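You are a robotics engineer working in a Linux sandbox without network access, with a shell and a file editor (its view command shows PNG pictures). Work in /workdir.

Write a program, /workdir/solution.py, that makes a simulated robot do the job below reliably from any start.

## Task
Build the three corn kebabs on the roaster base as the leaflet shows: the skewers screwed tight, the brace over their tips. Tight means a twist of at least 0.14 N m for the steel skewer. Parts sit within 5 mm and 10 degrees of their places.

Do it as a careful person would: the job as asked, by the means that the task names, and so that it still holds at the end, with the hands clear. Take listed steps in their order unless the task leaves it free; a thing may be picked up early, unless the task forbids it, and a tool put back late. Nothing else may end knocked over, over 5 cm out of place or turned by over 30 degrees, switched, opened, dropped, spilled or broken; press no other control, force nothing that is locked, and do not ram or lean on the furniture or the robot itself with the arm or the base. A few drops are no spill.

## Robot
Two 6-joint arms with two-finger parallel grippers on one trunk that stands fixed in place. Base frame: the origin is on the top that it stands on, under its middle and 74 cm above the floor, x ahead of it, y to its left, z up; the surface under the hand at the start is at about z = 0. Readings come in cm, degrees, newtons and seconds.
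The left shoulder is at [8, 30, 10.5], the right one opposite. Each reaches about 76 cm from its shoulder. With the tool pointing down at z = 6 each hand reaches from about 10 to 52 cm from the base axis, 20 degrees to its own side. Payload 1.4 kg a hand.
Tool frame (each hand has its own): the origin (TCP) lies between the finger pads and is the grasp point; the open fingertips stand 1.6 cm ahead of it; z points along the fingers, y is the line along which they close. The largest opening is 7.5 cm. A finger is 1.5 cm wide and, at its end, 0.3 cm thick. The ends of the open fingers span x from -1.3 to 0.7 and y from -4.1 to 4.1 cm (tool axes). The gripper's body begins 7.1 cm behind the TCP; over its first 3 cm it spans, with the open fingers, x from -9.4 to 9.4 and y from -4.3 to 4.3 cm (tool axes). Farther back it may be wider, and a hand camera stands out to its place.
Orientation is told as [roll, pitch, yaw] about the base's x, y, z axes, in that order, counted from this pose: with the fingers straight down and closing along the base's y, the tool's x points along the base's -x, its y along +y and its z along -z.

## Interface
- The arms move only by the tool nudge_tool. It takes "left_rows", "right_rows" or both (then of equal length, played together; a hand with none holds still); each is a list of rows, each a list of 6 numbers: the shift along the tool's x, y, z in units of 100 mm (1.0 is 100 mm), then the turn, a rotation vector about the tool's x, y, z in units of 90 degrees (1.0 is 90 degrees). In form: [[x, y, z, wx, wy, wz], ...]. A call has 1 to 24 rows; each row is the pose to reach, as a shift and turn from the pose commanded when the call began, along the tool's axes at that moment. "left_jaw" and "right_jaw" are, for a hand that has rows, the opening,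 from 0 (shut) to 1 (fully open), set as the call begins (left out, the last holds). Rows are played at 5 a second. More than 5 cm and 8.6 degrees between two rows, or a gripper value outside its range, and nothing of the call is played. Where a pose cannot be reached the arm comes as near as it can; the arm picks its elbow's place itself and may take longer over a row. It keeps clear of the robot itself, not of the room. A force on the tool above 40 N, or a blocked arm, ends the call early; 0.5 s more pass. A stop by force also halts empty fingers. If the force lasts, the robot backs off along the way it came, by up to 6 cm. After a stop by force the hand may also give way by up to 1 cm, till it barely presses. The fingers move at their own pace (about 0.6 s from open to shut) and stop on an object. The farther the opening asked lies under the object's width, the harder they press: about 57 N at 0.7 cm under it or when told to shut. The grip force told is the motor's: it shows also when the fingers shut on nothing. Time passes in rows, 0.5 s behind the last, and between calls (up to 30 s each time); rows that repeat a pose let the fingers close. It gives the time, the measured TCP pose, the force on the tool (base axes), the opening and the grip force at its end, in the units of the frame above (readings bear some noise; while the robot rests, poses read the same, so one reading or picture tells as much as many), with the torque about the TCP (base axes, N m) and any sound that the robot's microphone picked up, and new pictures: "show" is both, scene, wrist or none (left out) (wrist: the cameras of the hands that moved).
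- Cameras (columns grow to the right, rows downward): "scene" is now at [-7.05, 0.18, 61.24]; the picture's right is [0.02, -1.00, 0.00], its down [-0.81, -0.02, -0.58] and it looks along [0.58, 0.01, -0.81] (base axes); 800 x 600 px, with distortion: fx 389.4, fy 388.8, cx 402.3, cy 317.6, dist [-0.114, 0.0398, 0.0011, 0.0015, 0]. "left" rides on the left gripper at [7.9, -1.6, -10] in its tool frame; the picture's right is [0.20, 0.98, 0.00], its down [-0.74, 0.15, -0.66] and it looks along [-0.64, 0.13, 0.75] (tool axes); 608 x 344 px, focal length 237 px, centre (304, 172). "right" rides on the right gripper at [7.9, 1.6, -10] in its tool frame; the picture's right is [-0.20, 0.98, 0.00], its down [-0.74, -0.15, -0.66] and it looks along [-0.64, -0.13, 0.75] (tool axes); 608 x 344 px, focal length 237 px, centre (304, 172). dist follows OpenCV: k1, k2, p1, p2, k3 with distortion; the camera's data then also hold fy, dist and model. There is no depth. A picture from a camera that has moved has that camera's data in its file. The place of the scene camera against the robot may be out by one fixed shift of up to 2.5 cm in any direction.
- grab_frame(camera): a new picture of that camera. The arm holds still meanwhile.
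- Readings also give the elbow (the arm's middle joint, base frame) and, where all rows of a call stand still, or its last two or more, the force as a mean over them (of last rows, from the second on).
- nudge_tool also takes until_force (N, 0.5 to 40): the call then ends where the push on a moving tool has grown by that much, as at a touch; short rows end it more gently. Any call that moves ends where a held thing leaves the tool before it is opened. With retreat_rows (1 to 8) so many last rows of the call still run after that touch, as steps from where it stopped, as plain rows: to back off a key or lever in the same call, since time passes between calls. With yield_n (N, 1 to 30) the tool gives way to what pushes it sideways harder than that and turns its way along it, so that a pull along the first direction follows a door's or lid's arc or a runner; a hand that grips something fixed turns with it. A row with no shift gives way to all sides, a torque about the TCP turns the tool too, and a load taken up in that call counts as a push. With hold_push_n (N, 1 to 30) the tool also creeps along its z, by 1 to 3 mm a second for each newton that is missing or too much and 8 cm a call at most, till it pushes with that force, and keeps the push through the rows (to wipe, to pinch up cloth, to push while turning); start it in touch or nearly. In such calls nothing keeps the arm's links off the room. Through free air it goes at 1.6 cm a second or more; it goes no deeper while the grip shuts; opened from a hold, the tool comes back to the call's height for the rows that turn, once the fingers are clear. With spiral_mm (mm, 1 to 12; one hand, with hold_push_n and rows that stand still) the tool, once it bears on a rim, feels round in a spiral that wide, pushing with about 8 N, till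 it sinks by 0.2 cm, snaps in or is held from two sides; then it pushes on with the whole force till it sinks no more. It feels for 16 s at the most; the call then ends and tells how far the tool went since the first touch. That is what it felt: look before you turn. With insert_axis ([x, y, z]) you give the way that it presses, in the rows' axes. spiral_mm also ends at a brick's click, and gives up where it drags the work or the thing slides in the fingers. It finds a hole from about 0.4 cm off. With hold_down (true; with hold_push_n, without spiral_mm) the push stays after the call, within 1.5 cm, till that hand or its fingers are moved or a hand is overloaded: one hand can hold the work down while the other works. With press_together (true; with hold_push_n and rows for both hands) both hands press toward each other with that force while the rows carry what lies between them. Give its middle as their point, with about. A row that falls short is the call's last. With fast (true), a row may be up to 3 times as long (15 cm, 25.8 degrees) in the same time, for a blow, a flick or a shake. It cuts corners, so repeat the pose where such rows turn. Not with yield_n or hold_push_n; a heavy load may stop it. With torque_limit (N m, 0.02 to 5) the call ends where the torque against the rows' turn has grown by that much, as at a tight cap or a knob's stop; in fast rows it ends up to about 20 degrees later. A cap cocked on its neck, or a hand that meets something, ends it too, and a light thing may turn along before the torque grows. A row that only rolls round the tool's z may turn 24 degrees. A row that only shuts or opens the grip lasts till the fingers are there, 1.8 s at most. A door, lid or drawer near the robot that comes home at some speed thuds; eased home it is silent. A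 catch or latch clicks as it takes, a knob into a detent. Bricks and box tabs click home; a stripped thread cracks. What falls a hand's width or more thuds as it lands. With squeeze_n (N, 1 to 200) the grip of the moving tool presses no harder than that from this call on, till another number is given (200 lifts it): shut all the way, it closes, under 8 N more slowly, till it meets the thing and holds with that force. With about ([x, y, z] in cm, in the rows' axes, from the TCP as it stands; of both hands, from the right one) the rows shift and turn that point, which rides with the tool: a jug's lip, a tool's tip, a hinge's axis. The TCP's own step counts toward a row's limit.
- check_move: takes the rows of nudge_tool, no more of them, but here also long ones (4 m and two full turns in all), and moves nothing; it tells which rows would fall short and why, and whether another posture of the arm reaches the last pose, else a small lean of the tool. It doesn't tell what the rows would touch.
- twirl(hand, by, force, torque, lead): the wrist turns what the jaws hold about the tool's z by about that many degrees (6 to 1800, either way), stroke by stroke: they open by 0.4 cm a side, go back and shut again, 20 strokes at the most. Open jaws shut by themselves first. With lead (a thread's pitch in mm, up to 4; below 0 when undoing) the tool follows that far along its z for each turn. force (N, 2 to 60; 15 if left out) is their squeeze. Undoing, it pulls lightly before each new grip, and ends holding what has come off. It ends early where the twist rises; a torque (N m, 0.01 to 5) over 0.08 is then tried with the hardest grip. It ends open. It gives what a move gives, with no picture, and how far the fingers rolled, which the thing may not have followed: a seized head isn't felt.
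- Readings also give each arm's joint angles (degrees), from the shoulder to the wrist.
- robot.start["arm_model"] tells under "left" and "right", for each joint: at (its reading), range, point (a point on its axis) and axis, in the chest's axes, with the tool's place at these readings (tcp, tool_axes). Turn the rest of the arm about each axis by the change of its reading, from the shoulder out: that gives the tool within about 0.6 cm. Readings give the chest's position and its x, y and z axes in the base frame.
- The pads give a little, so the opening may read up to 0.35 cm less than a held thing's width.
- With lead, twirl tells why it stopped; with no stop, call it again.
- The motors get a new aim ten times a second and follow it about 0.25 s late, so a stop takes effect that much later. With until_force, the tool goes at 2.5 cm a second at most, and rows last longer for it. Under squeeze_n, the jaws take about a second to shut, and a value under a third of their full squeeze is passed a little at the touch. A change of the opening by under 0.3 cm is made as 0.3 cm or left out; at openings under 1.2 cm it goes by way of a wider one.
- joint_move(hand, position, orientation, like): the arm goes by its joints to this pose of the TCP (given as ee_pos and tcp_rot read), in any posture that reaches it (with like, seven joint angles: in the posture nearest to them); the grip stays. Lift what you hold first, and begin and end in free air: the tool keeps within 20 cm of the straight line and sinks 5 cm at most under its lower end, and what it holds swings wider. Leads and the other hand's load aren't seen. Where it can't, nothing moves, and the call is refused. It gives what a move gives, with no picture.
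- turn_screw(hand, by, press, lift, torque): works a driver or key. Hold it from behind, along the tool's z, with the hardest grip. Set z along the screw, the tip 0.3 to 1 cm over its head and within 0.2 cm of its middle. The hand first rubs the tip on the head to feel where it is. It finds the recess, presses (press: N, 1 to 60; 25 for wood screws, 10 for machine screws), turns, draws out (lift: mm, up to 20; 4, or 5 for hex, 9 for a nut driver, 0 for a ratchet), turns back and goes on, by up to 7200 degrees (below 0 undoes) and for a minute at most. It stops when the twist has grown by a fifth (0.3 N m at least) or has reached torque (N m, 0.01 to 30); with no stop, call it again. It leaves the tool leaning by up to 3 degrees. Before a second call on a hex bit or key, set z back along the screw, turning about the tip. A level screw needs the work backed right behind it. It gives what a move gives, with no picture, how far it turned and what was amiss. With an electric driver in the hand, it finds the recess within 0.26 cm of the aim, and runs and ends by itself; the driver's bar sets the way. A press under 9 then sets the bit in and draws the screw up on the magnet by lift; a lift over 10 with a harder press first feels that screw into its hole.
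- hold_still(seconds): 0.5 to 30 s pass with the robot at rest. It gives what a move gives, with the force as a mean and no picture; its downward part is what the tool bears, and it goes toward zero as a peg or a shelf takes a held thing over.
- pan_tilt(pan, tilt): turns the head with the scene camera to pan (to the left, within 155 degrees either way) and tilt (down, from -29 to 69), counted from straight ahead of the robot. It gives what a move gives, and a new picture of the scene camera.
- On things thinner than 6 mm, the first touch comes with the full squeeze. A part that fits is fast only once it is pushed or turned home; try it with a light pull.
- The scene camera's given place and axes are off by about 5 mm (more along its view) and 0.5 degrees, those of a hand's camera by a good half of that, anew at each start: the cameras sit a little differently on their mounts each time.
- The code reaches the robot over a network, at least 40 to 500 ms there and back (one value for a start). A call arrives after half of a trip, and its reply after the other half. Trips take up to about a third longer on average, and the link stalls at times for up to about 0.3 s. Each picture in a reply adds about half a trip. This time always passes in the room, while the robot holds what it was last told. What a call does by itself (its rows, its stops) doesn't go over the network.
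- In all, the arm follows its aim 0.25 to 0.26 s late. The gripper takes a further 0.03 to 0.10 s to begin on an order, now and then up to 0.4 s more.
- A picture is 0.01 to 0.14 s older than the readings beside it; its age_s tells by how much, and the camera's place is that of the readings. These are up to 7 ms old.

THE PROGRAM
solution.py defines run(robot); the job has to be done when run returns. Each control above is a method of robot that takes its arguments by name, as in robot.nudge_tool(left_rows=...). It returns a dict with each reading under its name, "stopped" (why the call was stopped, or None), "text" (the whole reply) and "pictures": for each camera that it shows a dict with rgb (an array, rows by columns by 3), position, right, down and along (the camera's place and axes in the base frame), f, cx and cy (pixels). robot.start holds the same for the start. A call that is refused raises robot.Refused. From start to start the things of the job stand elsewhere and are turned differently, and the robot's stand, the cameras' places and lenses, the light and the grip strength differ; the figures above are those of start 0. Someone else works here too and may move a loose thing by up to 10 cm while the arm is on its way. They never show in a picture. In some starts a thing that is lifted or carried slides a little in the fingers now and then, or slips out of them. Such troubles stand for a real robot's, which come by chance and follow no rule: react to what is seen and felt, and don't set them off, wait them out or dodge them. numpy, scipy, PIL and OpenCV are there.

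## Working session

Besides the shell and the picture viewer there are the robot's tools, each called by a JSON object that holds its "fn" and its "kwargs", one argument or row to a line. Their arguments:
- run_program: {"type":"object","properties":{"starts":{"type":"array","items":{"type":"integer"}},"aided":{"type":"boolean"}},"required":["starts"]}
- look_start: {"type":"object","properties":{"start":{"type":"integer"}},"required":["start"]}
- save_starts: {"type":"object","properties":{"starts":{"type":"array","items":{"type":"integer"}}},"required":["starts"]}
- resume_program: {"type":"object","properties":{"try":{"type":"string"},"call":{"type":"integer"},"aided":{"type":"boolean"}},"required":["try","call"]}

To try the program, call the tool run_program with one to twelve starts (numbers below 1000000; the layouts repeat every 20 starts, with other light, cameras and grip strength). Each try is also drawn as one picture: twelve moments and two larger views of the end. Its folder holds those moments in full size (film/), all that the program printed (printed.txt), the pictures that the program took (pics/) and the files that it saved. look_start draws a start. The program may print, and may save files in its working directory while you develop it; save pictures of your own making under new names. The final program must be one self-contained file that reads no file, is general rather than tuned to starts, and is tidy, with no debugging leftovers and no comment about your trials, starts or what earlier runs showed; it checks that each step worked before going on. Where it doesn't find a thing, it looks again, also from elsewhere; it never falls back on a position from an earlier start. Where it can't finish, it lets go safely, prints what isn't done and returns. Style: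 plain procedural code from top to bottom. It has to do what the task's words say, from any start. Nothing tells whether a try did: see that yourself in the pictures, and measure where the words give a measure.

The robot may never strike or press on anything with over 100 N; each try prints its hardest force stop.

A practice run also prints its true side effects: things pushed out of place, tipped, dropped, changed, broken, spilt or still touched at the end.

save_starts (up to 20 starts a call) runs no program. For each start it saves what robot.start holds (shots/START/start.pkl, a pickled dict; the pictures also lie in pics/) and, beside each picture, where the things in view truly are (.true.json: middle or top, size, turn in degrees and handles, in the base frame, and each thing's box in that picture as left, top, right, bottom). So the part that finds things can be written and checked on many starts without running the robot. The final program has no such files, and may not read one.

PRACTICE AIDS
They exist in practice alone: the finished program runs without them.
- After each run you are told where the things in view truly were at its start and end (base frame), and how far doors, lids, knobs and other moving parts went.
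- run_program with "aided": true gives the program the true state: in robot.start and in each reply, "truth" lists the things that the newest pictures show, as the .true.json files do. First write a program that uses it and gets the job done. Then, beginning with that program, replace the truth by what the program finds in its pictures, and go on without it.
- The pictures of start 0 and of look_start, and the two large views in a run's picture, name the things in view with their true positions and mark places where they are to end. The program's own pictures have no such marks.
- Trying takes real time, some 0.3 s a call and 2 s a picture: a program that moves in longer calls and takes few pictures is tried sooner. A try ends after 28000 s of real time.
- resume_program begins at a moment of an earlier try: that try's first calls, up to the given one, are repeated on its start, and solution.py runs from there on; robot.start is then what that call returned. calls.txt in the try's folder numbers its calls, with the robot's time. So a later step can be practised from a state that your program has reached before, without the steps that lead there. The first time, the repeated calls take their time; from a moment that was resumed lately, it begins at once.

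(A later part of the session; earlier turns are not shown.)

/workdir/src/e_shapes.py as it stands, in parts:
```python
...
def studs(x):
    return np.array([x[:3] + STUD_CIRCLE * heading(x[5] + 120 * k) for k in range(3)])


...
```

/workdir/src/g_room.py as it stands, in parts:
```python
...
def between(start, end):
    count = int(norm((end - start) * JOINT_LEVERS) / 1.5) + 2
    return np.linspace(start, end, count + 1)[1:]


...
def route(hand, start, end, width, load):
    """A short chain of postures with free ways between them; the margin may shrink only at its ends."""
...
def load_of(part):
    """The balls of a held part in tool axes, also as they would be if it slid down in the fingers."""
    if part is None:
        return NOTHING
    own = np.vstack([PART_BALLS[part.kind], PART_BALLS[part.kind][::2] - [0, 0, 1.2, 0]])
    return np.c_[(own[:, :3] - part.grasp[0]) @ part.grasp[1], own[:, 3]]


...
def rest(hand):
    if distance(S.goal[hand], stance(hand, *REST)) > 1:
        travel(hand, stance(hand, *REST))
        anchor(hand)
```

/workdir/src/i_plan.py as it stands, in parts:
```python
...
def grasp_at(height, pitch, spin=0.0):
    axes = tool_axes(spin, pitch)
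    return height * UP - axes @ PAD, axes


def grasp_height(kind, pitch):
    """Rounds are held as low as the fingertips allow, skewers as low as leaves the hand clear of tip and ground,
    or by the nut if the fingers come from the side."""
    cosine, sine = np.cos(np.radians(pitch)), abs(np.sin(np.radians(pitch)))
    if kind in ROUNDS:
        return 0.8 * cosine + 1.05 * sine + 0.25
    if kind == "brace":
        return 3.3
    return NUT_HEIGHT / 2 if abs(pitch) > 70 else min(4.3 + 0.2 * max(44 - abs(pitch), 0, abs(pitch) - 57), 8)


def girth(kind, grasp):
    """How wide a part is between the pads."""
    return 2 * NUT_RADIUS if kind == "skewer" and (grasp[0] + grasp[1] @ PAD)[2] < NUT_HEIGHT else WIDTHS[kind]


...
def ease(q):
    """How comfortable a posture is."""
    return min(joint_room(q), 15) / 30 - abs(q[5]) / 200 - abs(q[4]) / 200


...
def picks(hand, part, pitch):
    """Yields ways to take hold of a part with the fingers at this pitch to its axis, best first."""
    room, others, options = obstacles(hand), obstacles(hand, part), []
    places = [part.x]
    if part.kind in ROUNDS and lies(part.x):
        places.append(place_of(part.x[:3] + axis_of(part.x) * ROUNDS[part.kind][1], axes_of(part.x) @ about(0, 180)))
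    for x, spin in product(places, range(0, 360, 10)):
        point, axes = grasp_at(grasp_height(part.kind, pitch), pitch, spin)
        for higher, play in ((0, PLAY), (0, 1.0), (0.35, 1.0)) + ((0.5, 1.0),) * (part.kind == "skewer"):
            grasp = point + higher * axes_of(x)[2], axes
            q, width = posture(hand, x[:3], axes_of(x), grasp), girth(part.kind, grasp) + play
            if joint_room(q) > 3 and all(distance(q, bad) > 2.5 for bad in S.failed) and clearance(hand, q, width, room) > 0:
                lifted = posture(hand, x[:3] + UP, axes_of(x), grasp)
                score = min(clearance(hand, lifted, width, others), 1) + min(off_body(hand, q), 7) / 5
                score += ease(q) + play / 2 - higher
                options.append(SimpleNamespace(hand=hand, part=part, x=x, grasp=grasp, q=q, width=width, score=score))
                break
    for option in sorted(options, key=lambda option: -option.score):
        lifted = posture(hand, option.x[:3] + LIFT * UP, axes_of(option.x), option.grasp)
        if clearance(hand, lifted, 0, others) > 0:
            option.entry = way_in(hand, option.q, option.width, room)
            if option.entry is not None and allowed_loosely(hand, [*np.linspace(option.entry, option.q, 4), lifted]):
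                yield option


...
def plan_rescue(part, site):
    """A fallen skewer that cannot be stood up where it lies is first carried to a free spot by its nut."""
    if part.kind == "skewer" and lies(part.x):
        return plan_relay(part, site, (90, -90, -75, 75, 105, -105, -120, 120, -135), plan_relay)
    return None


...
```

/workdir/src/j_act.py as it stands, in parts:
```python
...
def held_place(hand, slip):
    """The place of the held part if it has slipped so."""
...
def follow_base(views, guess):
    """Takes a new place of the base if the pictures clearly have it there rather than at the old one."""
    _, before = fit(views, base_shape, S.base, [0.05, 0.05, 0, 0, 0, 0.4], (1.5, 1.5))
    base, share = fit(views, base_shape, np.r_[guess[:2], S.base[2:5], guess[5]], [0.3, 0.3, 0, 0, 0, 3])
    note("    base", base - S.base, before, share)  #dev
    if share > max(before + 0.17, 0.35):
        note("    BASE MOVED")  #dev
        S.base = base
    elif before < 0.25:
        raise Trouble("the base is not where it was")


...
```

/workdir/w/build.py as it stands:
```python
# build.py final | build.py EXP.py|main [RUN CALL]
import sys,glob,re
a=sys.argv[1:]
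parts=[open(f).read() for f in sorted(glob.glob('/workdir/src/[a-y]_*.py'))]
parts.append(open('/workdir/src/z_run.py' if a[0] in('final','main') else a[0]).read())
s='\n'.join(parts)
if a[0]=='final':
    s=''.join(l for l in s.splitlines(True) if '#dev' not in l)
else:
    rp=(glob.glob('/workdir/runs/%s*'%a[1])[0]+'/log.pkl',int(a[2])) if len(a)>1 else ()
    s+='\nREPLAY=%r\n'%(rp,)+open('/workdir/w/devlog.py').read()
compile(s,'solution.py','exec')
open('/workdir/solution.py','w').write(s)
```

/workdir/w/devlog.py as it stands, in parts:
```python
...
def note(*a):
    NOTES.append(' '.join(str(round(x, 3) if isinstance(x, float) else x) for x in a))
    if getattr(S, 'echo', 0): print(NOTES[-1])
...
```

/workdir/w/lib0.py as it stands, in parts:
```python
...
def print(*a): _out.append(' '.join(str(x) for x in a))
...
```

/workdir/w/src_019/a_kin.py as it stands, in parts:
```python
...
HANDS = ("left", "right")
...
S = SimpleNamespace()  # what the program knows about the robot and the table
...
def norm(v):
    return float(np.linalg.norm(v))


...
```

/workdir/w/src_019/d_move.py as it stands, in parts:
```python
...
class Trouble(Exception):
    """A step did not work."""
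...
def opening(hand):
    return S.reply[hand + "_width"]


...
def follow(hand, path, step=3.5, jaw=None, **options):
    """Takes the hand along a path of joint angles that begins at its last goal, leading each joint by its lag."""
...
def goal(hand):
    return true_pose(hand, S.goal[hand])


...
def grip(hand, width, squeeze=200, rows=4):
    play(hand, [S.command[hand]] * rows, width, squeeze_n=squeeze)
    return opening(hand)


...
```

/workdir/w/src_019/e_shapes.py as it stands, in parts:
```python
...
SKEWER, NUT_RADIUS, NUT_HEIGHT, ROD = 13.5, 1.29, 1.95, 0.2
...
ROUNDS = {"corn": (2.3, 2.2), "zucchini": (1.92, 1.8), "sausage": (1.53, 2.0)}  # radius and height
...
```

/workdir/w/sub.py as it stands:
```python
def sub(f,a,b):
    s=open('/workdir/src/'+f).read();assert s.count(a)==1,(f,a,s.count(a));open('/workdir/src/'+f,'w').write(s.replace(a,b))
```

```bash
cd /workdir && python3 - <<'E'
exec(open('w/sub.py').read())
s=open('src/i_plan.py').read()
a=s.index('def grasp_height');b=s.index('def girth')
s=s[:a]+'''def grasp_heights(kind, pitch):
    """Rounds are held as low as the fingertips allow, skewers as low as leaves the hand clear of tip and ground.
    Fingers that come from the side may take a skewer anywhere, best by its nut."""
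    cosine, sine = np.cos(np.radians(pitch)), abs(np.sin(np.radians(pitch)))
    if kind in ROUNDS:
        return [0.8 * cosine + 1.05 * sine + 0.25]
    if kind == "brace":
        return [3.3]
    return [NUT_HEIGHT / 2, 3.5, 5, 7] if abs(pitch) > 70 else [min(4.3 + 0.2 * max(44 - abs(pitch), 0, abs(pitch) - 57), 8)]


'''+s[b:]
open('src/i_plan.py','w').write(s)
sub('i_plan.py','''    for x, spin in product(places, range(0, 360, 10)):
        point, axes = grasp_at(grasp_height(part.kind, pitch), pitch, spin)
''','''    for x, height, spin in product(places, grasp_heights(part.kind, pitch), range(0, 360, 10)):
        point, axes = grasp_at(height, pitch, spin)
''')
sub('i_plan.py','''ease(q) + play / 2 - higher''','''ease(q) + play / 2 - higher - height / 4''')
sub('i_plan.py','''(0.5, 1.0),''','''(0.55, 1.0),''')
sub('i_plan.py','''is first carried to a free spot by its nut."""''','''is first laid down at a free spot."""''')
E
(timeout 560 python3 w/p2.py 0 2 5 9 11 13 14 > w/a1.txt 2>&1 &) ; timeout 560 python3 w/p2.py 15 16 17 18 19 > w/a2.txt 2>&1; sleep 15; cat w/a1.txt w/a2.txt | sed 's/array//;s/  */ /g' | cut -c1-100
```

```text
0 0 [ 0. -4.] yaw -31 floor 0.6 tilt 88 => ('right', 90, ([16., 0., 1., 30., 91.])) cpu 5
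0 1 [ 2. -7.] yaw -165 floor 0.6 tilt 88 => None cpu 3
0 2 [ 9. -22.] yaw -127 floor 1.2 tilt 96 => ('right', 62, ([16., 0., 0., 0., 0.])) cpu 1
2 0 [ 6. -12.] yaw 146 floor 0.0 tilt 77 => ('right', 75, ([ 24., 4., 1., -45., -85.])) cpu 4
2 1 [ 6. -15.] yaw -139 floor 1.2 tilt 96 => ('right', 50, ([22., 2., 0., 0., 0.])) cpu 1
2 2 [-1. -8.] yaw 158 floor 0.6 tilt 89 => None cpu 3
5 0 [-3. -6.] yaw 107 floor 1.3 tilt 99 => ('left', 50, ([24., 0., 0., 0., 0.])) cpu 1
5 1 [ 1. -10.] yaw 81 floor 0.6 tilt 96 => ('right', 90, ([24., 0., 1., 2., 96.])) cpu 4
5 2 [ 2. -29.] yaw 7 floor 1.2 tilt 102 => ('right', 105, ([24., 0., 1., 49., 82.])) cpu 3
9 0 [-0. -6.] yaw -30 floor 0.6 tilt 87 => ('right', 68, ([20., 6., 0., 0., 0.])) cpu 1
9 1 [ 3. -5.] yaw 166 floor 0.6 tilt 90 => ('left', 90, ([ 20., 6., 1., -48., 83.])) cpu 4
9 2 [ 15. -32.] yaw 162 floor 0.0 tilt 88 => None cpu 2
11 0 [ 8. -12.] yaw 82 floor 0.0 tilt 83 => ('left', 50, ([24., 12., 0., 0., 0.])) cpu 1
11 1 [ 4. -22.] yaw 96 floor 1.2 tilt 93 => ('left', 55, ([24., 12., 0., 0., 0.])) cpu 1
11 2 [ -1. -23.] yaw 46 floor 1.2 tilt 96 => ('left', 55, ([24., 12., 0., 0., 0.])) cpu 1
13 0 [ 3. -7.] yaw 115 floor 0.6 tilt 92 => ('left', 55, ([22., 8., 0., 0., 0.])) cpu 1
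13 1 [ 10. -24.] yaw 172 floor 1.2 tilt 96 => ('right', 68, ([18., 6., 0., 0., 0.])) cpu 1
13 2 [ 2. -29.] yaw -45 floor 1.2 tilt 97 => ('right', 90, ([ 22., 8., 1., -88., 37.])) cpu 4
14 0 [-0. -7.] yaw -163 floor 0.6 tilt 86 => ('left', 68, ([22., 14., 0., 0., 0.])) cpu 1
15 0 [ 1. -9.] yaw 161 floor 0.6 tilt 89 => ('right', 90, ([ 26., -4., 1., -59., -76.])) cpu 4
15 1 [ -1. -23.] yaw 63 floor 1.2 tilt 99 => ('right', 90, ([26., -4., 1., 59., 76.])) cpu 4
15 2 [ 5. -26.] yaw 129 floor 1.2 tilt 96 => ('right', 62, ([26., -4., 0., 0., 0.])) cpu 1
16 0 [ -0. -17.] yaw 59 floor 1.2 tilt 93 => ('left', 55, ([24., 10., 0., 0., 0.])) cpu 1
16 1 [ 2. -23.] yaw 108 floor 1.2 tilt 98 => ('left', 55, ([24., 10., 0., 0., 0.])) cpu 1
16 2 [ 5. -27.] yaw -151 floor 1.2 tilt 96 => ('right', 55, ([24., 10., 0., 0., 0.])) cpu 1
17 0 [ 3. -6.] yaw 117 floor 0.6 tilt 92 => ('right', 68, ([16., 4., 0., 0., 0.])) cpu 1
17 1 [ 7. -19.] yaw 81 floor 1.2 tilt 102 => ('left', 68, ([ 22., -18., 1., 0., 0.])) cpu 1
17 2 [ 4. -27.] yaw -5 floor 1.2 tilt 100 => ('right', 90, ([16., 4., 1., 27., 92.])) cpu 5
18 0 [ 2. -7.] yaw -157 floor 0.6 tilt 87 => ('left', 68, ([16., 8., 0., 0., 0.])) cpu 1
18 1 [ 6. -5.] yaw 152 floor 0.6 tilt 96 => ('right', 62, ([16., 8., 0., 0., 0.])) cpu 1
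18 2 [1. 2.] yaw -118 floor 0.6 tilt 89 => ('left', 62, ([16., 8., 0., 0., 0.])) cpu 1
19 0 [ 1. -3.] yaw 157 floor 0.6 tilt 89 => ('right', 62, ([16., 10., 0., 0., 0.])) cpu 1
19 1 [ 5. -11.] yaw 165 floor 0.0 tilt 80 => ('left', 75, ([ 24., 26., 3., -65., -71.])) cpu 5
19 2 [ 9. -31.] yaw 99 floor 1.2 tilt 96 => ('right', 62, ([16., 10., 0., 0., 0.])) cpu 1
```

```bash
cd /workdir && grep -B4 -A3 "base is not" runs/019_start20/out.txt | cut -c1-200; for k in 49 54; do echo "== $k"; grep -B1 -A1 "BASE MOVED" runs/019_start$k/out.txt | cut -c1-200; done; echo; grep -B7 -A5 "does not reach" runs/019_start32/out.txt | cut -c1-200; echo;  grep -B3 -A7 "#477" runs/019_start38/out.txt | cut -c1-330; cat runs/01[89]*/out.txt | grep "^    base" | awk '{print $(NF-1)}' | python3 -c "
import sys,numpy as np
a=np.array([float(x) for x in sys.stdin]);print(len(a),np.percentile(a,[0,.5,1,5,25,50,75]))"
```

```text
    base [ 0.15 -0.09  0.    0.    0.   -0.35] 0.26 0.405
    site [ 0.    0.02 -0.12 -0.38 -1.17  0.06 -0.12  0.04 -0.05  0.02 -0.05 -0.39] shares [0.83 0.39 0.5  0.34] off [-0.26 -0.33  0.22]
    held skewer n 192 slip [ 0.01  0.02 -0.12 -0.35 -1.31  0.06] share 0.819 [0.82 0.82 0.82 0.82 0.82] at [29.85  3.96  2.66  0.12  0.1  39.75] true-est [-0.16  0.13 -0.1 ]
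    base [ 0.17 -0.02  0.    0.    0.   -1.19] 0.242 0.318
TROUBLE the base is not where it was n 192 t 342.3
put down skewer [16.    0.    0.    0.    0.   61.64] n 193
    held skewer n 195 slip [ 0.01  0.02 -0.12 -0.41 -1.1   0.08] share 0.919 [0.92 0.92 0.92 0.91 0.92] at [15.84 -0.66  3.48  0.25  1.28 61.74] true-est [-0.07  0.   -0.13]
    sight skewer n 201 [ 0.09  0.2   0.    0.14 -0.09  0.  ] share 0.542 0.0 true-est [-0.2  -0.19  0.05]
== 49
    base [ 0.09  0.06  0.    0.    0.   -0.94] 0.384 0.575
    BASE MOVED
    site [ 0.02 -0.   -0.05 -0.09  0.34  0.02  0.01 -0.02 -0.05 -0.03 -0.03 -0.23] shares [0.82 0.24 0.63 0.56] off [-0.48 -0.31  0.42]
== 54
    base [-0.22 -0.14  0.    0.    0.   -0.41] 0.515 0.715
    BASE MOVED
    site [ 0.02 -0.07 -0.01  0.73 14.82 -0.51  0.06  0.03  0.02  0.07  0.03 -0.14] shares [0.68 0.58 0.82 0.63] off [-0.18  0.33  2.91]
--
    base [0.16 0.17 0.   0.   0.   0.06] 0.541 0.743
    BASE MOVED
    site [ 0.04  0.01 -0.03  0.23 -0.38 -0.12  0.04 -0.07  0.03  0.02 -0.07 -0.52] shares [0.78 0.72 0.79 0.68] off [ 0.03 -0.01  0.29]

    held corn n 735 slip [ 0.01 -0.04 -0.07 -1.05 -7.84 -0.02] share 0.685 [0.89 0.77 0.77 0.77 0.78] at [  35.19   -2.     15.19    0.55   -1.59 -111.26] true-est [ 0.2  -0.07 -0.09]
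    base [ 0.07  0.06  0.    0.    0.   -0.39] 0.819 0.802
    site [ 0.05 -0.03 -0.08 -1.33 -7.78  0.09 -0.02 -0.11 -0.05 -0.01  0.01 -0.11] shares [0.64 0.71 0.88 0.87] off [0.06 0.12 0.35]
    press [-0.07 -0.04 -0.08] [-1.5  1.8  3.1]
    held corn n 740 slip [ -0.    -0.06   0.07   0.72 -20.03   0.37] share 0.737 [0.87 0.77 0.93 0.91 0.86] at [  35.37   -2.17   16.19  -11.56    4.57 -110.73] true-est [ 0.15 -0.01 -0.16]
    base [ 0.06  0.05  0.    0.    0.   -0.55] 0.814 0.821
    site [  0.01  -0.06   0.07   0.93 -19.8    0.51  -0.03  -0.09  -0.01  -0.02   0.02  -0.18] shares [0.7  0.49 0.81 0.9 ] off [ 0.22 -0.02  1.4 ]
TROUBLE the left hand does not reach [35. -2. 18.] n 740 t 1163.9
put down corn [  22.     -6.      0.      0.      0.   -145.51] n 740
    held corn n 743 slip [ -0.01  -0.04  -0.03  -0.03 -12.67   0.  ] share 0.606 [0.76 0.76 0.63 0.81 0.75] at [  21.72   -5.53    3.72    4.03   -6.79 -146.26] true-est [ 0.3  -0.04 -0.21]
    sight corn n 749 [ 0.29 -0.26 -0.   -0.09 -0.43  0.  ] share 0.65 0.21 true-est [0.02 0.07 0.  ]
    base [-0.01 -0.03  0.    0.    0.   -0.17] 0.721 0.726
stock corn [-0.09  0.07  0.07  1.62 -2.89  0.  ] -0.128 [37.67 -6.81  0.01  0.    0.   -0.79]

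    low [ 38.11   8.8    5.35  -0.9   -0.05 -99.53] [ 0.5 -0.2  0.4]
    sight corn n 456 [-0.22  0.19 -0.    1.07 -0.23  0.  ] share 0.667 0.21 true-est [ 0.12  0.04 -0.05]
take corn right [12.57 21.81  0.01  0.    0.    0.  ] pitch 50 n 462 t 803.5
  #477 t818 nudge_tool r [13.06, 20.62, 7.42] F[-0.3, -1.1, 0.2] T[-0.02, 0.02, 0.02] w5.66 g0  right hand out of reach, approached as far as the arm can: row 9 (row 9: the arm would meet the robot's body; short by 0.9 cm and 1.0 degrees)
TROUBLE the right hand was stopped on its way: it fell short n 477 t 818.5
    base [ 0.02  0.09  0.    0.    0.   -0.02] 0.588 0.595
stock corn [-0.11  0.17 -0.11  6.88 -3.62  0.  ] 0.0 [32.92  8.16  0.03  0.    0.    6.72]
    loose [('brace', array([40.05, 29.93,  1.18,  0.46,  0.15, 16.65])), ('corn', array([29.68, 47.15,  1.03, -0.1 , 30.49,  0.  ])), ('corn', array([12.6 , 21.87, -0.02,  0.  ,  0.  ,  0.  ])), ('corn', array([29.28, 34.8 ,  1.27,  0.  ,  0.  ,  0.  ])), ('corn', array([14.25, 46.63, -0.05,  0.  ,  0.  ,  0.  ])), ('corn', arra
take corn left [29.28 34.8   1.27  0.    0.    0.  ] pitch 30 n 549 t 918.9
    sight corn n 552 [-0.05 -0.16 -0.    0.63  1.41  0.  ] share 0.816 0.21 true-est [ 0.16  0.33 -0.07]
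    width 4.51
821 [0.242  0.3235 0.3518 0.444  0.553  0.631  0.697 ]
```

```bash
cd /workdir && python3 - <<'E'
exec(open('w/sub.py').read())
sub('j_act.py','''    if share > max(before + 0.17, 0.35):''','''    if share > max(before + 0.17, 0.35) and norm(studs(base) - studs(S.base)) > 0.55:''')
sub('j_act.py','''    elif before < 0.25:''','''    elif max(before, share - 0.1) < 0.2:''')
E
cat > w/drop.py <<'E'

_travel, _mount = travel, mount
DROP = SimpleNamespace(armed=False, seen=set(), rng=None)
def travel(hand, end, width=None):
    if not DROP.armed or S.held[hand] is None:
        return _travel(hand, end, width)
    DROP.armed, part = False, S.held[hand]
    rest(HANDS[1 - HANDS.index(hand)])
    chain = [S.goal[hand]] + route(hand, S.goal[hand], end, opening(hand), load_of(part))
    path = [q for a, b in zip(chain, chain[1:]) for q in between(a, b)]
    cut = max(1, int(len(path) * DROP.rng.uniform(0.05, 0.75)))
    follow(hand, path[:cut], step=3)
    note('DROP', part.kind, held_place(hand, part.slip))
    follow(hand, path[cut:cut + 6] or path[-1:], step=4, jaw=part.girth + 1.5)
    grip(hand, 0)
    raise Trouble('dropped')
def mount(hand, k):
    if DROP.rng is None:
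        DROP.rng = np.random.default_rng(int(abs(S.base[0] * 1e4)))
        DROP.which = WHICH(DROP.rng)
    n = sum(map(len, S.stacks))
    DROP.armed = n in DROP.which and n not in DROP.seen
    DROP.seen.add(n)
    _mount(hand, k)
E
cat src/z_run.py w/drop.py > w/e21.py; cat >> w/e21.py <<'E'
WHICH = lambda rng: [0, 1, 2]
def screw(k): pass
_put_on = put_on
def put_on(kind, k):
    if kind != 'skewer': raise Trouble('test over')
    _put_on(kind, k)
E
python3 w/build.py w/e21.py
```

```text
(no output)
```

{"fn": "run_program", "kwargs": {
  "starts": [0,1,2,4,7,8,9,12],
  "aided": true
}}

```text
start 0: the program ran to its end; ended at 761 s after 435 calls; force stops 0; side effects: none; picture: runs/021_start0/film.png
truly, at the start (base frame, cm): roaster base middle [32.3, -0.3, 1.2], turned -91.0 degrees; corn wheel middle [17.2, 22.6, 1.1], turned -91.0 degrees; corn wheel middle [23.6, 39.6, 1.8], turned 86.0 degrees; corn wheel middle [33.3, 38.7, 2.0], turned 150.0 degrees; zucchini round middle [24.8, -19.4, 2.1], turned -102.0 degrees; zucchini round middle [44.3, -19.9, 1.5], turned 102.0 degrees; zucchini round middle [44.0, -29.1, 1.7], turned -16.0 degrees; sausage round middle [38.4, -13.2, 1.7], turned -8.0 degrees; sausage round middle [30.4, -26.6, 2.2], turned -87.0 degrees; sausage round middle [12.9, -19.8, 1.0], turned -147.0 degrees; corn wheel middle [15.4, 30.6, 1.1], turned -167.0 degrees; corn wheel middle [30.7, 25.7, 2.3], turned -90.0 degrees; corn wheel middle [21.6, 14.8, 2.3], turned -99.0 degrees; skewer brace middle [45.9, 28.9, 3.2], turned -77.0 degrees; steel skewer middle [38.1, -18.4, 8.0], turned -87.0 degrees; steel skewer middle [38.4, -26.2, 8.0], turned -87.0 degrees
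truly, at the end (base frame, cm): roaster base middle [32.3, -0.3, 1.2], turned -91.0 degrees; corn wheel middle [17.2, 22.6, 1.1], turned -91.0 degrees; corn wheel middle [23.6, 39.6, 1.8], turned 86.0 degrees; corn wheel middle [33.3, 38.7, 2.0], turned 150.0 degrees; zucchini round middle [24.8, -19.5, 2.1], turned -102.0 degrees; zucchini round middle [44.3, -20.0, 1.5], turned 102.0 degrees; zucchini round middle [43.9, -29.1, 1.7], turned -15.0 degrees; sausage round middle [38.4, -13.2, 1.7], turned -9.0 degrees; sausage round middle [30.4, -26.6, 2.2], turned -87.0 degrees; sausage round middle [12.9, -19.8, 1.0], turned -147.0 degrees; corn wheel middle [15.4, 30.6, 1.1], turned -167.0 degrees; corn wheel middle [30.7, 25.7, 2.3], turned -90.0 degrees; corn wheel middle [21.6, 14.8, 2.3], turned -99.0 degrees; skewer brace middle [45.9, 28.9, 3.2], turned -77.0 degrees; steel skewer middle [37.5, -0.4, 8.3], turned -69.0 degrees; steel skewer middle [29.8, 4.2, 8.3], turned -28.0 degrees
Not done, because test over. Still to be put on: corn, corn, corn, zucchini, zucchini, zucchini, sausage, sausage, sausage, corn, corn, corn, brace.

start 1: the program ran to its end; ended at 1306 s after 971 calls; force stops 0; side effects: none; picture: runs/021_start1/film.png
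truly, at the start (base frame, cm): roaster base middle [36.1, 7.4, 1.2], turned -91.0 degrees; corn wheel middle [45.2, 24.8, 2.3], turned 151.0 degrees; corn wheel middle [17.5, 23.0, 1.1], turned -175.0 degrees; zucchini round middle [51.6, -25.6, 0.9], turned 180.0 degrees; zucchini round middle [49.8, -7.5, 1.6], turned 133.0 degrees; zucchini round middle [30.0, -22.2, 2.1], turned -148.0 degrees; sausage round middle [50.7, -17.2, 1.0], turned 122.0 degrees; sausage round middle [36.4, -17.0, 2.2], turned -87.0 degrees; sausage round middle [39.4, -24.7, 2.2], turned 49.0 degrees; corn wheel middle [35.6, 49.4, 1.9], turned 68.0 degrees; corn wheel middle [34.6, 36.2, 2.3], turned -93.0 degrees; corn wheel middle [29.1, 25.0, 2.3], turned -161.0 degrees; skewer brace middle [51.3, 40.4, 3.2], turned -76.0 degrees; steel skewer middle [43.9, -8.8, 8.0], turned -87.0 degrees; steel skewer middle [44.3, -16.6, 8.0], turned -87.0 degrees; steel skewer middle [44.7, -24.4, 8.0], turned -87.0 degrees
truly, at the end (base frame, cm): roaster base middle [33.0, 11.2, 1.2], turned -109.0 degrees; corn wheel middle [23.3, 44.1, 2.0], turned -180.0 degrees; corn wheel middle [45.2, 24.8, 2.3], turned 151.0 degrees; corn wheel middle [17.5, 23.0, 1.1], turned -175.0 degrees; zucchini round middle [51.6, -25.6, 0.9], turned 180.0 degrees; zucchini round middle [49.8, -7.5, 1.6], turned 133.0 degrees; zucchini round middle [30.0, -22.2, 2.1], turned -148.0 degrees; sausage round middle [50.7, -17.2, 1.0], turned 122.0 degrees; sausage round middle [36.3, -17.0, 2.2], turned -87.0 degrees; sausage round middle [39.3, -24.8, 2.2], turned 49.0 degrees; corn wheel middle [35.6, 49.4, 1.9], turned 68.0 degrees; corn wheel middle [34.6, 36.2, 2.3], turned -93.0 degrees; corn wheel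 middle [29.1, 25.0, 2.3], turned -161.0 degrees; skewer brace middle [51.3, 40.4, 3.2], turned -76.0 degrees; steel skewer middle [37.9, 9.5, 8.3], turned -42.0 degrees; steel skewer middle [29.1, 7.8, 8.3], turned -6.0 degrees
Not done, because test over. Still to be put on: corn, corn, corn, zucchini, zucchini, zucchini, sausage, sausage, sausage, corn, corn, corn, brace.

start 2: the program ran to its end; ended at 712 s after 435 calls; force stops 0; side effects: none; picture: runs/021_start2/film.png
truly, at the start (base frame, cm): roaster base middle [39.3, 4.6, 1.2], turned -92.0 degrees; corn wheel middle [18.8, 31.5, 1.1], turned 161.0 degrees; corn wheel middle [35.6, 46.9, 1.1], turned 13.0 degrees; corn wheel middle [17.7, 19.3, 1.1], turned -112.0 degrees; zucchini round middle [38.2, -9.8, 2.1], turned 18.0 degrees; zucchini round middle [19.7, -12.0, 0.9], turned 35.0 degrees; zucchini round middle [24.9, -34.8, 1.6], turned -162.0 degrees; sausage round middle [50.4, -11.2, 1.0], turned -174.0 degrees; sausage round middle [36.0, -21.5, 2.2], turned -90.0 degrees; sausage round middle [20.0, -20.3, 1.0], turned 18.0 degrees; corn wheel middle [44.0, 20.1, 2.3], turned -167.0 degrees; corn wheel middle [34.4, 30.0, 2.3], turned -90.0 degrees; corn wheel middle [30.2, 37.3, 2.3], turned 168.0 degrees; skewer brace middle [47.9, 36.6, 3.2], turned -16.0 degrees; steel skewer middle [44.0, -13.7, 8.0], turned -90.0 degrees; steel skewer middle [44.0, -21.5, 8.0], turned -90.0 degrees
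truly, at the end (base frame, cm): roaster base middle [39.1, 4.7, 1.2], turned -93.0 degrees; corn wheel middle [18.8, 31.5, 1.1], turned 161.0 degrees; corn wheel middle [35.6, 46.9, 1.1], turned 13.0 degrees; corn wheel middle [17.7, 19.3, 1.1], turned -112.0 degrees; zucchini round middle [38.2, -9.8, 2.1], turned 18.0 degrees; zucchini round middle [19.7, -12.0, 0.9], turned 35.0 degrees; zucchini round middle [24.9, -34.8, 1.6], turned -161.0 degrees; sausage round middle [50.4, -11.2, 1.0], turned -174.0 degrees; sausage round middle [36.0, -21.5, 2.2], turned -90.0 degrees; sausage round middle [20.0, -20.3, 1.0], turned 18.0 degrees; corn wheel middle [44.0, 20.1, 2.3], turned -167.0 degrees; corn wheel middle [34.4, 30.0, 2.3], turned -90.0 degrees; corn wheel middle [30.2, 37.3, 2.3], turned 168.0 degrees; skewer brace middle [47.9, 36.6, 3.2], turned -16.0 degrees; steel skewer middle [44.3, 4.4, 8.3], turned -120.0 degrees; steel skewer middle [36.7, 9.3, 8.3], turned 158.0 degrees
Not done, because test over. Still to be put on: corn, corn, corn, zucchini, zucchini, zucchini, sausage, sausage, sausage, corn, corn, corn, brace.

start 4: the program ran to its end; ended at 736 s after 400 calls; force stops 0; side effects: none; picture: runs/021_start4/film.png
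truly, at the start (base frame, cm): roaster base middle [39.8, 8.5, 1.2], turned -94.0 degrees; corn wheel middle [29.2, 52.4, 1.1], turned 63.0 degrees; corn wheel middle [38.3, 50.4, 1.1], turned -32.0 degrees; corn wheel middle [46.5, 24.4, 2.3], turned 39.0 degrees; zucchini round middle [19.5, -6.8, 0.9], turned 2.0 degrees; zucchini round middle [32.8, -23.5, 2.1], turned 46.0 degrees; zucchini round middle [24.8, -16.3, 0.9], turned -79.0 degrees; sausage round middle [24.0, -31.7, 1.0], turned 16.0 degrees; sausage round middle [39.7, -17.1, 2.2], turned -90.0 degrees; sausage round middle [53.2, -16.1, 1.7], turned -131.0 degrees; corn wheel middle [20.8, 32.2, 1.1], turned -68.0 degrees; corn wheel middle [34.4, 35.0, 2.3], turned -90.0 degrees; corn wheel middle [23.0, 21.4, 1.8], turned -2.0 degrees; skewer brace middle [46.1, 36.6, 3.2], turned -99.0 degrees; steel skewer middle [47.7, -9.3, 8.0], turned -90.0 degrees; steel skewer middle [47.7, -17.1, 8.0], turned -90.0 degrees
truly, at the end (base frame, cm): roaster base middle [39.7, 8.5, 1.2], turned -94.0 degrees; corn wheel middle [29.2, 52.4, 1.1], turned 63.0 degrees; corn wheel middle [38.3, 50.4, 1.1], turned -32.0 degrees; corn wheel middle [46.5, 24.4, 2.3], turned 39.0 degrees; zucchini round middle [19.5, -6.8, 0.9], turned 2.0 degrees; zucchini round middle [32.8, -23.6, 2.1], turned 46.0 degrees; zucchini round middle [24.8, -16.3, 0.9], turned -79.0 degrees; sausage round middle [24.0, -31.7, 1.0], turned 16.0 degrees; sausage round middle [39.7, -17.2, 2.2], turned -90.0 degrees; sausage round middle [53.2, -16.1, 1.7], turned -130.0 degrees; corn wheel middle [20.8, 32.2, 1.1], turned -68.0 degrees; corn wheel middle [34.4, 35.0, 2.3], turned -90.0 degrees; corn wheel middle [23.0, 21.4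, 1.8], turned -2.0 degrees; skewer brace middle [46.1, 36.6, 3.2], turned -99.0 degrees; steel skewer middle [44.9, 8.2, 8.3], turned -161.0 degrees; steel skewer middle [37.4, 13.2, 8.3], turned -143.0 degrees
Not done, because test over. Still to be put on: corn, corn, corn, zucchini, zucchini, zucchini, sausage, sausage, sausage, corn, corn, corn, brace.

start 7: the program ran to its end; ended at 704 s after 457 calls; force stops 0; side effects: none; picture: runs/021_start7/film.png
truly, at the start (base frame, cm): roaster base middle [37.5, -6.0, 1.2], turned -90.0 degrees; corn wheel middle [39.1, 9.4, 2.3], turned -53.0 degrees; corn wheel middle [18.8, 18.0, 1.1], turned -146.0 degrees; corn wheel middle [33.1, 26.4, 2.3], turned -79.0 degrees; zucchini round middle [23.2, -21.2, 2.1], turned 41.0 degrees; zucchini round middle [34.0, -22.8, 2.1], turned 8.0 degrees; zucchini round middle [27.8, -27.5, 2.1], turned -155.0 degrees; sausage round middle [32.6, 5.5, 1.5], turned 2.0 degrees; sausage round middle [34.9, -32.0, 2.2], turned -86.0 degrees; sausage round middle [52.0, -36.3, 1.0], turned -55.0 degrees; corn wheel middle [19.4, 28.8, 1.1], turned -7.0 degrees; corn wheel middle [34.4, 20.0, 2.3], turned -90.0 degrees; corn wheel middle [31.0, 37.3, 1.1], turned 167.0 degrees; skewer brace middle [46.7, 30.4, 3.2], turned -47.0 degrees; steel skewer middle [42.4, -23.7, 8.0], turned -86.0 degrees; steel skewer middle [42.8, -31.5, 8.0], turned -87.0 degrees
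truly, at the end (base frame, cm): roaster base middle [37.5, -6.0, 1.2], turned -90.0 degrees; corn wheel middle [39.1, 9.4, 2.3], turned -53.0 degrees; corn wheel middle [18.8, 18.0, 1.1], turned -146.0 degrees; corn wheel middle [33.1, 26.4, 2.3], turned -79.0 degrees; zucchini round middle [23.1, -21.2, 2.1], turned 41.0 degrees; zucchini round middle [34.0, -22.8, 2.1], turned 8.0 degrees; zucchini round middle [27.7, -27.5, 2.1], turned -155.0 degrees; sausage round middle [32.6, 5.5, 1.5], turned 2.0 degrees; sausage round middle [34.8, -32.0, 2.2], turned -86.0 degrees; sausage round middle [52.0, -36.3, 1.0], turned -55.0 degrees; corn wheel middle [19.4, 28.8, 1.1], turned -7.0 degrees; corn wheel middle [34.4, 20.0, 2.3], turned -90.0 degrees; corn wheel middle [31.0, 37.3, 1.1], turned 167.0 degrees; skewer brace middle [46.7, 30.4, 3.2], turned -47.0 degrees; steel skewer middle [42.7, -6.0, 8.3], turned 113.0 degrees; steel skewer middle [34.9, -1.5, 8.3], turned -25.0 degrees
Not done, because test over. Still to be put on: corn, corn, corn, zucchini, zucchini, zucchini, sausage, sausage, sausage, corn, corn, corn, brace.

start 8: the program ran to its end; ended at 693 s after 430 calls; force stops 0; side effects: none; picture: runs/021_start8/film.png
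truly, at the start (base frame, cm): roaster base middle [37.1, 0.6, 1.2], turned -90.0 degrees; corn wheel middle [41.3, 36.7, 2.3], turned -68.0 degrees; corn wheel middle [31.8, 40.7, 1.1], turned -108.0 degrees; corn wheel middle [23.9, 41.4, 1.1], turned 109.0 degrees; zucchini round middle [26.7, -12.7, 1.8], turned 91.0 degrees; zucchini round middle [18.7, -23.8, 0.9], turned 97.0 degrees; zucchini round middle [31.1, -27.9, 2.1], turned 59.0 degrees; sausage round middle [32.6, -17.5, 2.2], turned 35.0 degrees; sausage round middle [37.7, -26.0, 2.2], turned -100.0 degrees; sausage round middle [17.0, -16.1, 1.0], turned 123.0 degrees; corn wheel middle [25.2, 26.3, 2.3], turned -102.0 degrees; corn wheel middle [33.3, 26.3, 2.3], turned -90.0 degrees; corn wheel middle [20.8, 14.8, 1.8], turned -87.0 degrees; skewer brace middle [43.5, 26.3, 3.2], turned -90.0 degrees; steel skewer middle [46.9, -19.8, 8.0], turned -100.0 degrees; steel skewer middle [45.6, -27.4, 8.0], turned -100.0 degrees
truly, at the end (base frame, cm): roaster base middle [37.1, 0.6, 1.2], turned -90.0 degrees; corn wheel middle [41.3, 36.7, 2.3], turned -68.0 degrees; corn wheel middle [31.8, 40.7, 1.1], turned -108.0 degrees; corn wheel middle [23.9, 41.4, 1.1], turned 109.0 degrees; zucchini round middle [26.6, -12.7, 1.8], turned 91.0 degrees; zucchini round middle [18.7, -23.8, 0.9], turned 97.0 degrees; zucchini round middle [31.1, -27.9, 2.1], turned 59.0 degrees; sausage round middle [32.6, -17.5, 2.2], turned 35.0 degrees; sausage round middle [37.6, -26.0, 2.2], turned -100.0 degrees; sausage round middle [17.0, -16.1, 1.0], turned 123.0 degrees; corn wheel middle [25.2, 26.3, 2.3], turned -102.0 degrees; corn wheel middle [33.3, 26.3, 2.3], turned -90.0 degrees; corn wheel middle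 [20.8, 14.8, 1.8], turned -87.0 degrees; skewer brace middle [43.5, 26.3, 3.2], turned -90.0 degrees; steel skewer middle [42.3, 0.5, 8.3], turned -94.0 degrees; steel skewer middle [34.5, 5.1, 8.3], turned -70.0 degrees
Not done, because test over. Still to be put on: corn, corn, corn, zucchini, zucchini, zucchini, sausage, sausage, sausage, corn, corn, corn, brace.

start 9: the program ran to its end; ended at 887 s after 553 calls; force stops 0; side effects: none; picture: runs/021_start9/film.png
truly, at the start (base frame, cm): roaster base middle [36.6, 5.6, 1.2], turned -89.0 degrees; corn wheel middle [18.5, 23.6, 1.1], turned 103.0 degrees; corn wheel middle [45.2, 40.7, 2.3], turned 115.0 degrees; corn wheel middle [33.7, 46.2, 1.1], turned 12.0 degrees; zucchini round middle [33.8, -28.4, 2.1], turned 132.0 degrees; zucchini round middle [52.7, -30.0, 0.9], turned 15.0 degrees; zucchini round middle [23.9, -22.6, 2.1], turned 104.0 degrees; sausage round middle [35.4, -9.8, 2.2], turned -22.0 degrees; sausage round middle [34.3, -21.2, 2.2], turned -89.0 degrees; sausage round middle [26.0, -37.7, 1.0], turned 34.0 degrees; corn wheel middle [18.8, 32.2, 1.1], turned -143.0 degrees; corn wheel middle [34.4, 30.0, 2.3], turned -90.0 degrees; skewer brace middle [44.6, 30.0, 3.2], turned -90.0 degrees; steel skewer middle [42.2, -13.2, 8.0], turned -89.0 degrees; steel skewer middle [42.3, -21.0, 8.0], turned -89.0 degrees; steel skewer middle [42.5, -28.9, 8.0], turned -89.0 degrees
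truly, at the end (base frame, cm): roaster base middle [36.6, 5.7, 1.2], turned -90.0 degrees; corn wheel middle [18.5, 23.6, 1.1], turned 103.0 degrees; corn wheel middle [45.2, 40.7, 2.3], turned 115.0 degrees; corn wheel middle [33.7, 46.2, 1.1], turned 12.0 degrees; zucchini round middle [33.8, -28.4, 2.1], turned 132.0 degrees; zucchini round middle [52.7, -30.0, 0.9], turned 15.0 degrees; zucchini round middle [23.9, -22.6, 2.1], turned 103.0 degrees; sausage round middle [35.4, -9.9, 2.2], turned -22.0 degrees; sausage round middle [34.3, -21.2, 2.2], turned -89.0 degrees; sausage round middle [26.0, -37.7, 1.0], turned 34.0 degrees; corn wheel middle [18.8, 32.2, 1.1], turned -143.0 degrees; corn wheel middle [34.4, 30.0, 2.3], turned -90.0 degrees; corn wheel middle [19.6, 43.6, 1.1], turned 92.0 degrees; skewer brace middle [44.6, 30.0, 3.2], turned -90.0 degrees; steel skewer middle [41.8, 5.7, 8.3], turned -100.0 degrees; steel skewer middle [33.9, 10.1, 8.3], turned 82.0 degrees
Not done, because test over. Still to be put on: corn, corn, corn, zucchini, zucchini, zucchini, sausage, sausage, sausage, corn, corn, corn, brace.

start 12: the program ran to its end; ended at 790 s after 625 calls; force stops 4, the hardest at 58 N; side effects: none; picture: runs/021_start12/film.png
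truly, at the start (base frame, cm): roaster base middle [37.7, -6.8, 1.2], turned -91.0 degrees; corn wheel middle [20.4, 29.8, 1.1], turned 98.0 degrees; corn wheel middle [18.5, 19.8, 1.1], turned -122.0 degrees; corn wheel middle [34.7, 26.9, 2.3], turned 119.0 degrees; zucchini round middle [32.0, -21.8, 2.1], turned 70.0 degrees; zucchini round middle [16.9, -18.9, 0.9], turned -27.0 degrees; sausage round middle [27.2, -29.0, 2.2], turned -107.0 degrees; sausage round middle [36.0, -31.5, 2.2], turned -90.0 degrees; sausage round middle [50.3, -27.1, 1.0], turned 161.0 degrees; corn wheel middle [27.7, 37.4, 1.1], turned 179.0 degrees; corn wheel middle [34.4, 20.0, 2.3], turned -90.0 degrees; corn wheel middle [27.6, 24.9, 2.3], turned -88.0 degrees; skewer brace middle [47.6, 16.3, 3.2], turned -90.0 degrees; steel skewer middle [44.0, -23.7, 8.0], turned -90.0 degrees; steel skewer middle [44.0, -31.5, 8.0], turned -90.0 degrees; steel skewer middle [44.0, -39.3, 8.0], turned -90.0 degrees
truly, at the end (base frame, cm): roaster base middle [36.4, -3.8, 1.2], turned -102.0 degrees; corn wheel middle [20.4, 29.8, 1.1], turned 98.0 degrees; corn wheel middle [18.5, 19.8, 1.1], turned -122.0 degrees; corn wheel middle [34.7, 26.9, 2.3], turned 119.0 degrees; zucchini round middle [32.0, -21.8, 2.1], turned 70.0 degrees; zucchini round middle [16.9, -18.9, 0.9], turned -27.0 degrees; zucchini round middle [23.9, -45.4, 1.5], turned 161.0 degrees; sausage round middle [27.2, -29.0, 2.2], turned -107.0 degrees; sausage round middle [36.0, -31.5, 2.2], turned -90.0 degrees; sausage round middle [50.3, -27.1, 1.0], turned 161.0 degrees; corn wheel middle [27.7, 37.4, 1.1], turned 179.0 degrees; corn wheel middle [34.4, 20.0, 2.3], turned -90.0 degrees; corn wheel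 middle [27.6, 24.9, 2.3], turned -88.0 degrees; skewer brace middle [47.6, 16.3, 3.2], turned -90.0 degrees; steel skewer middle [41.5, -4.9, 8.3], turned -95.0 degrees; steel skewer middle [32.9, -7.7, 8.3], turned -180.0 degrees
Not done, because test over. Still to be put on: corn, corn, corn, zucchini, zucchini, zucchini, sausage, sausage, sausage, corn, corn, corn, brace.
```

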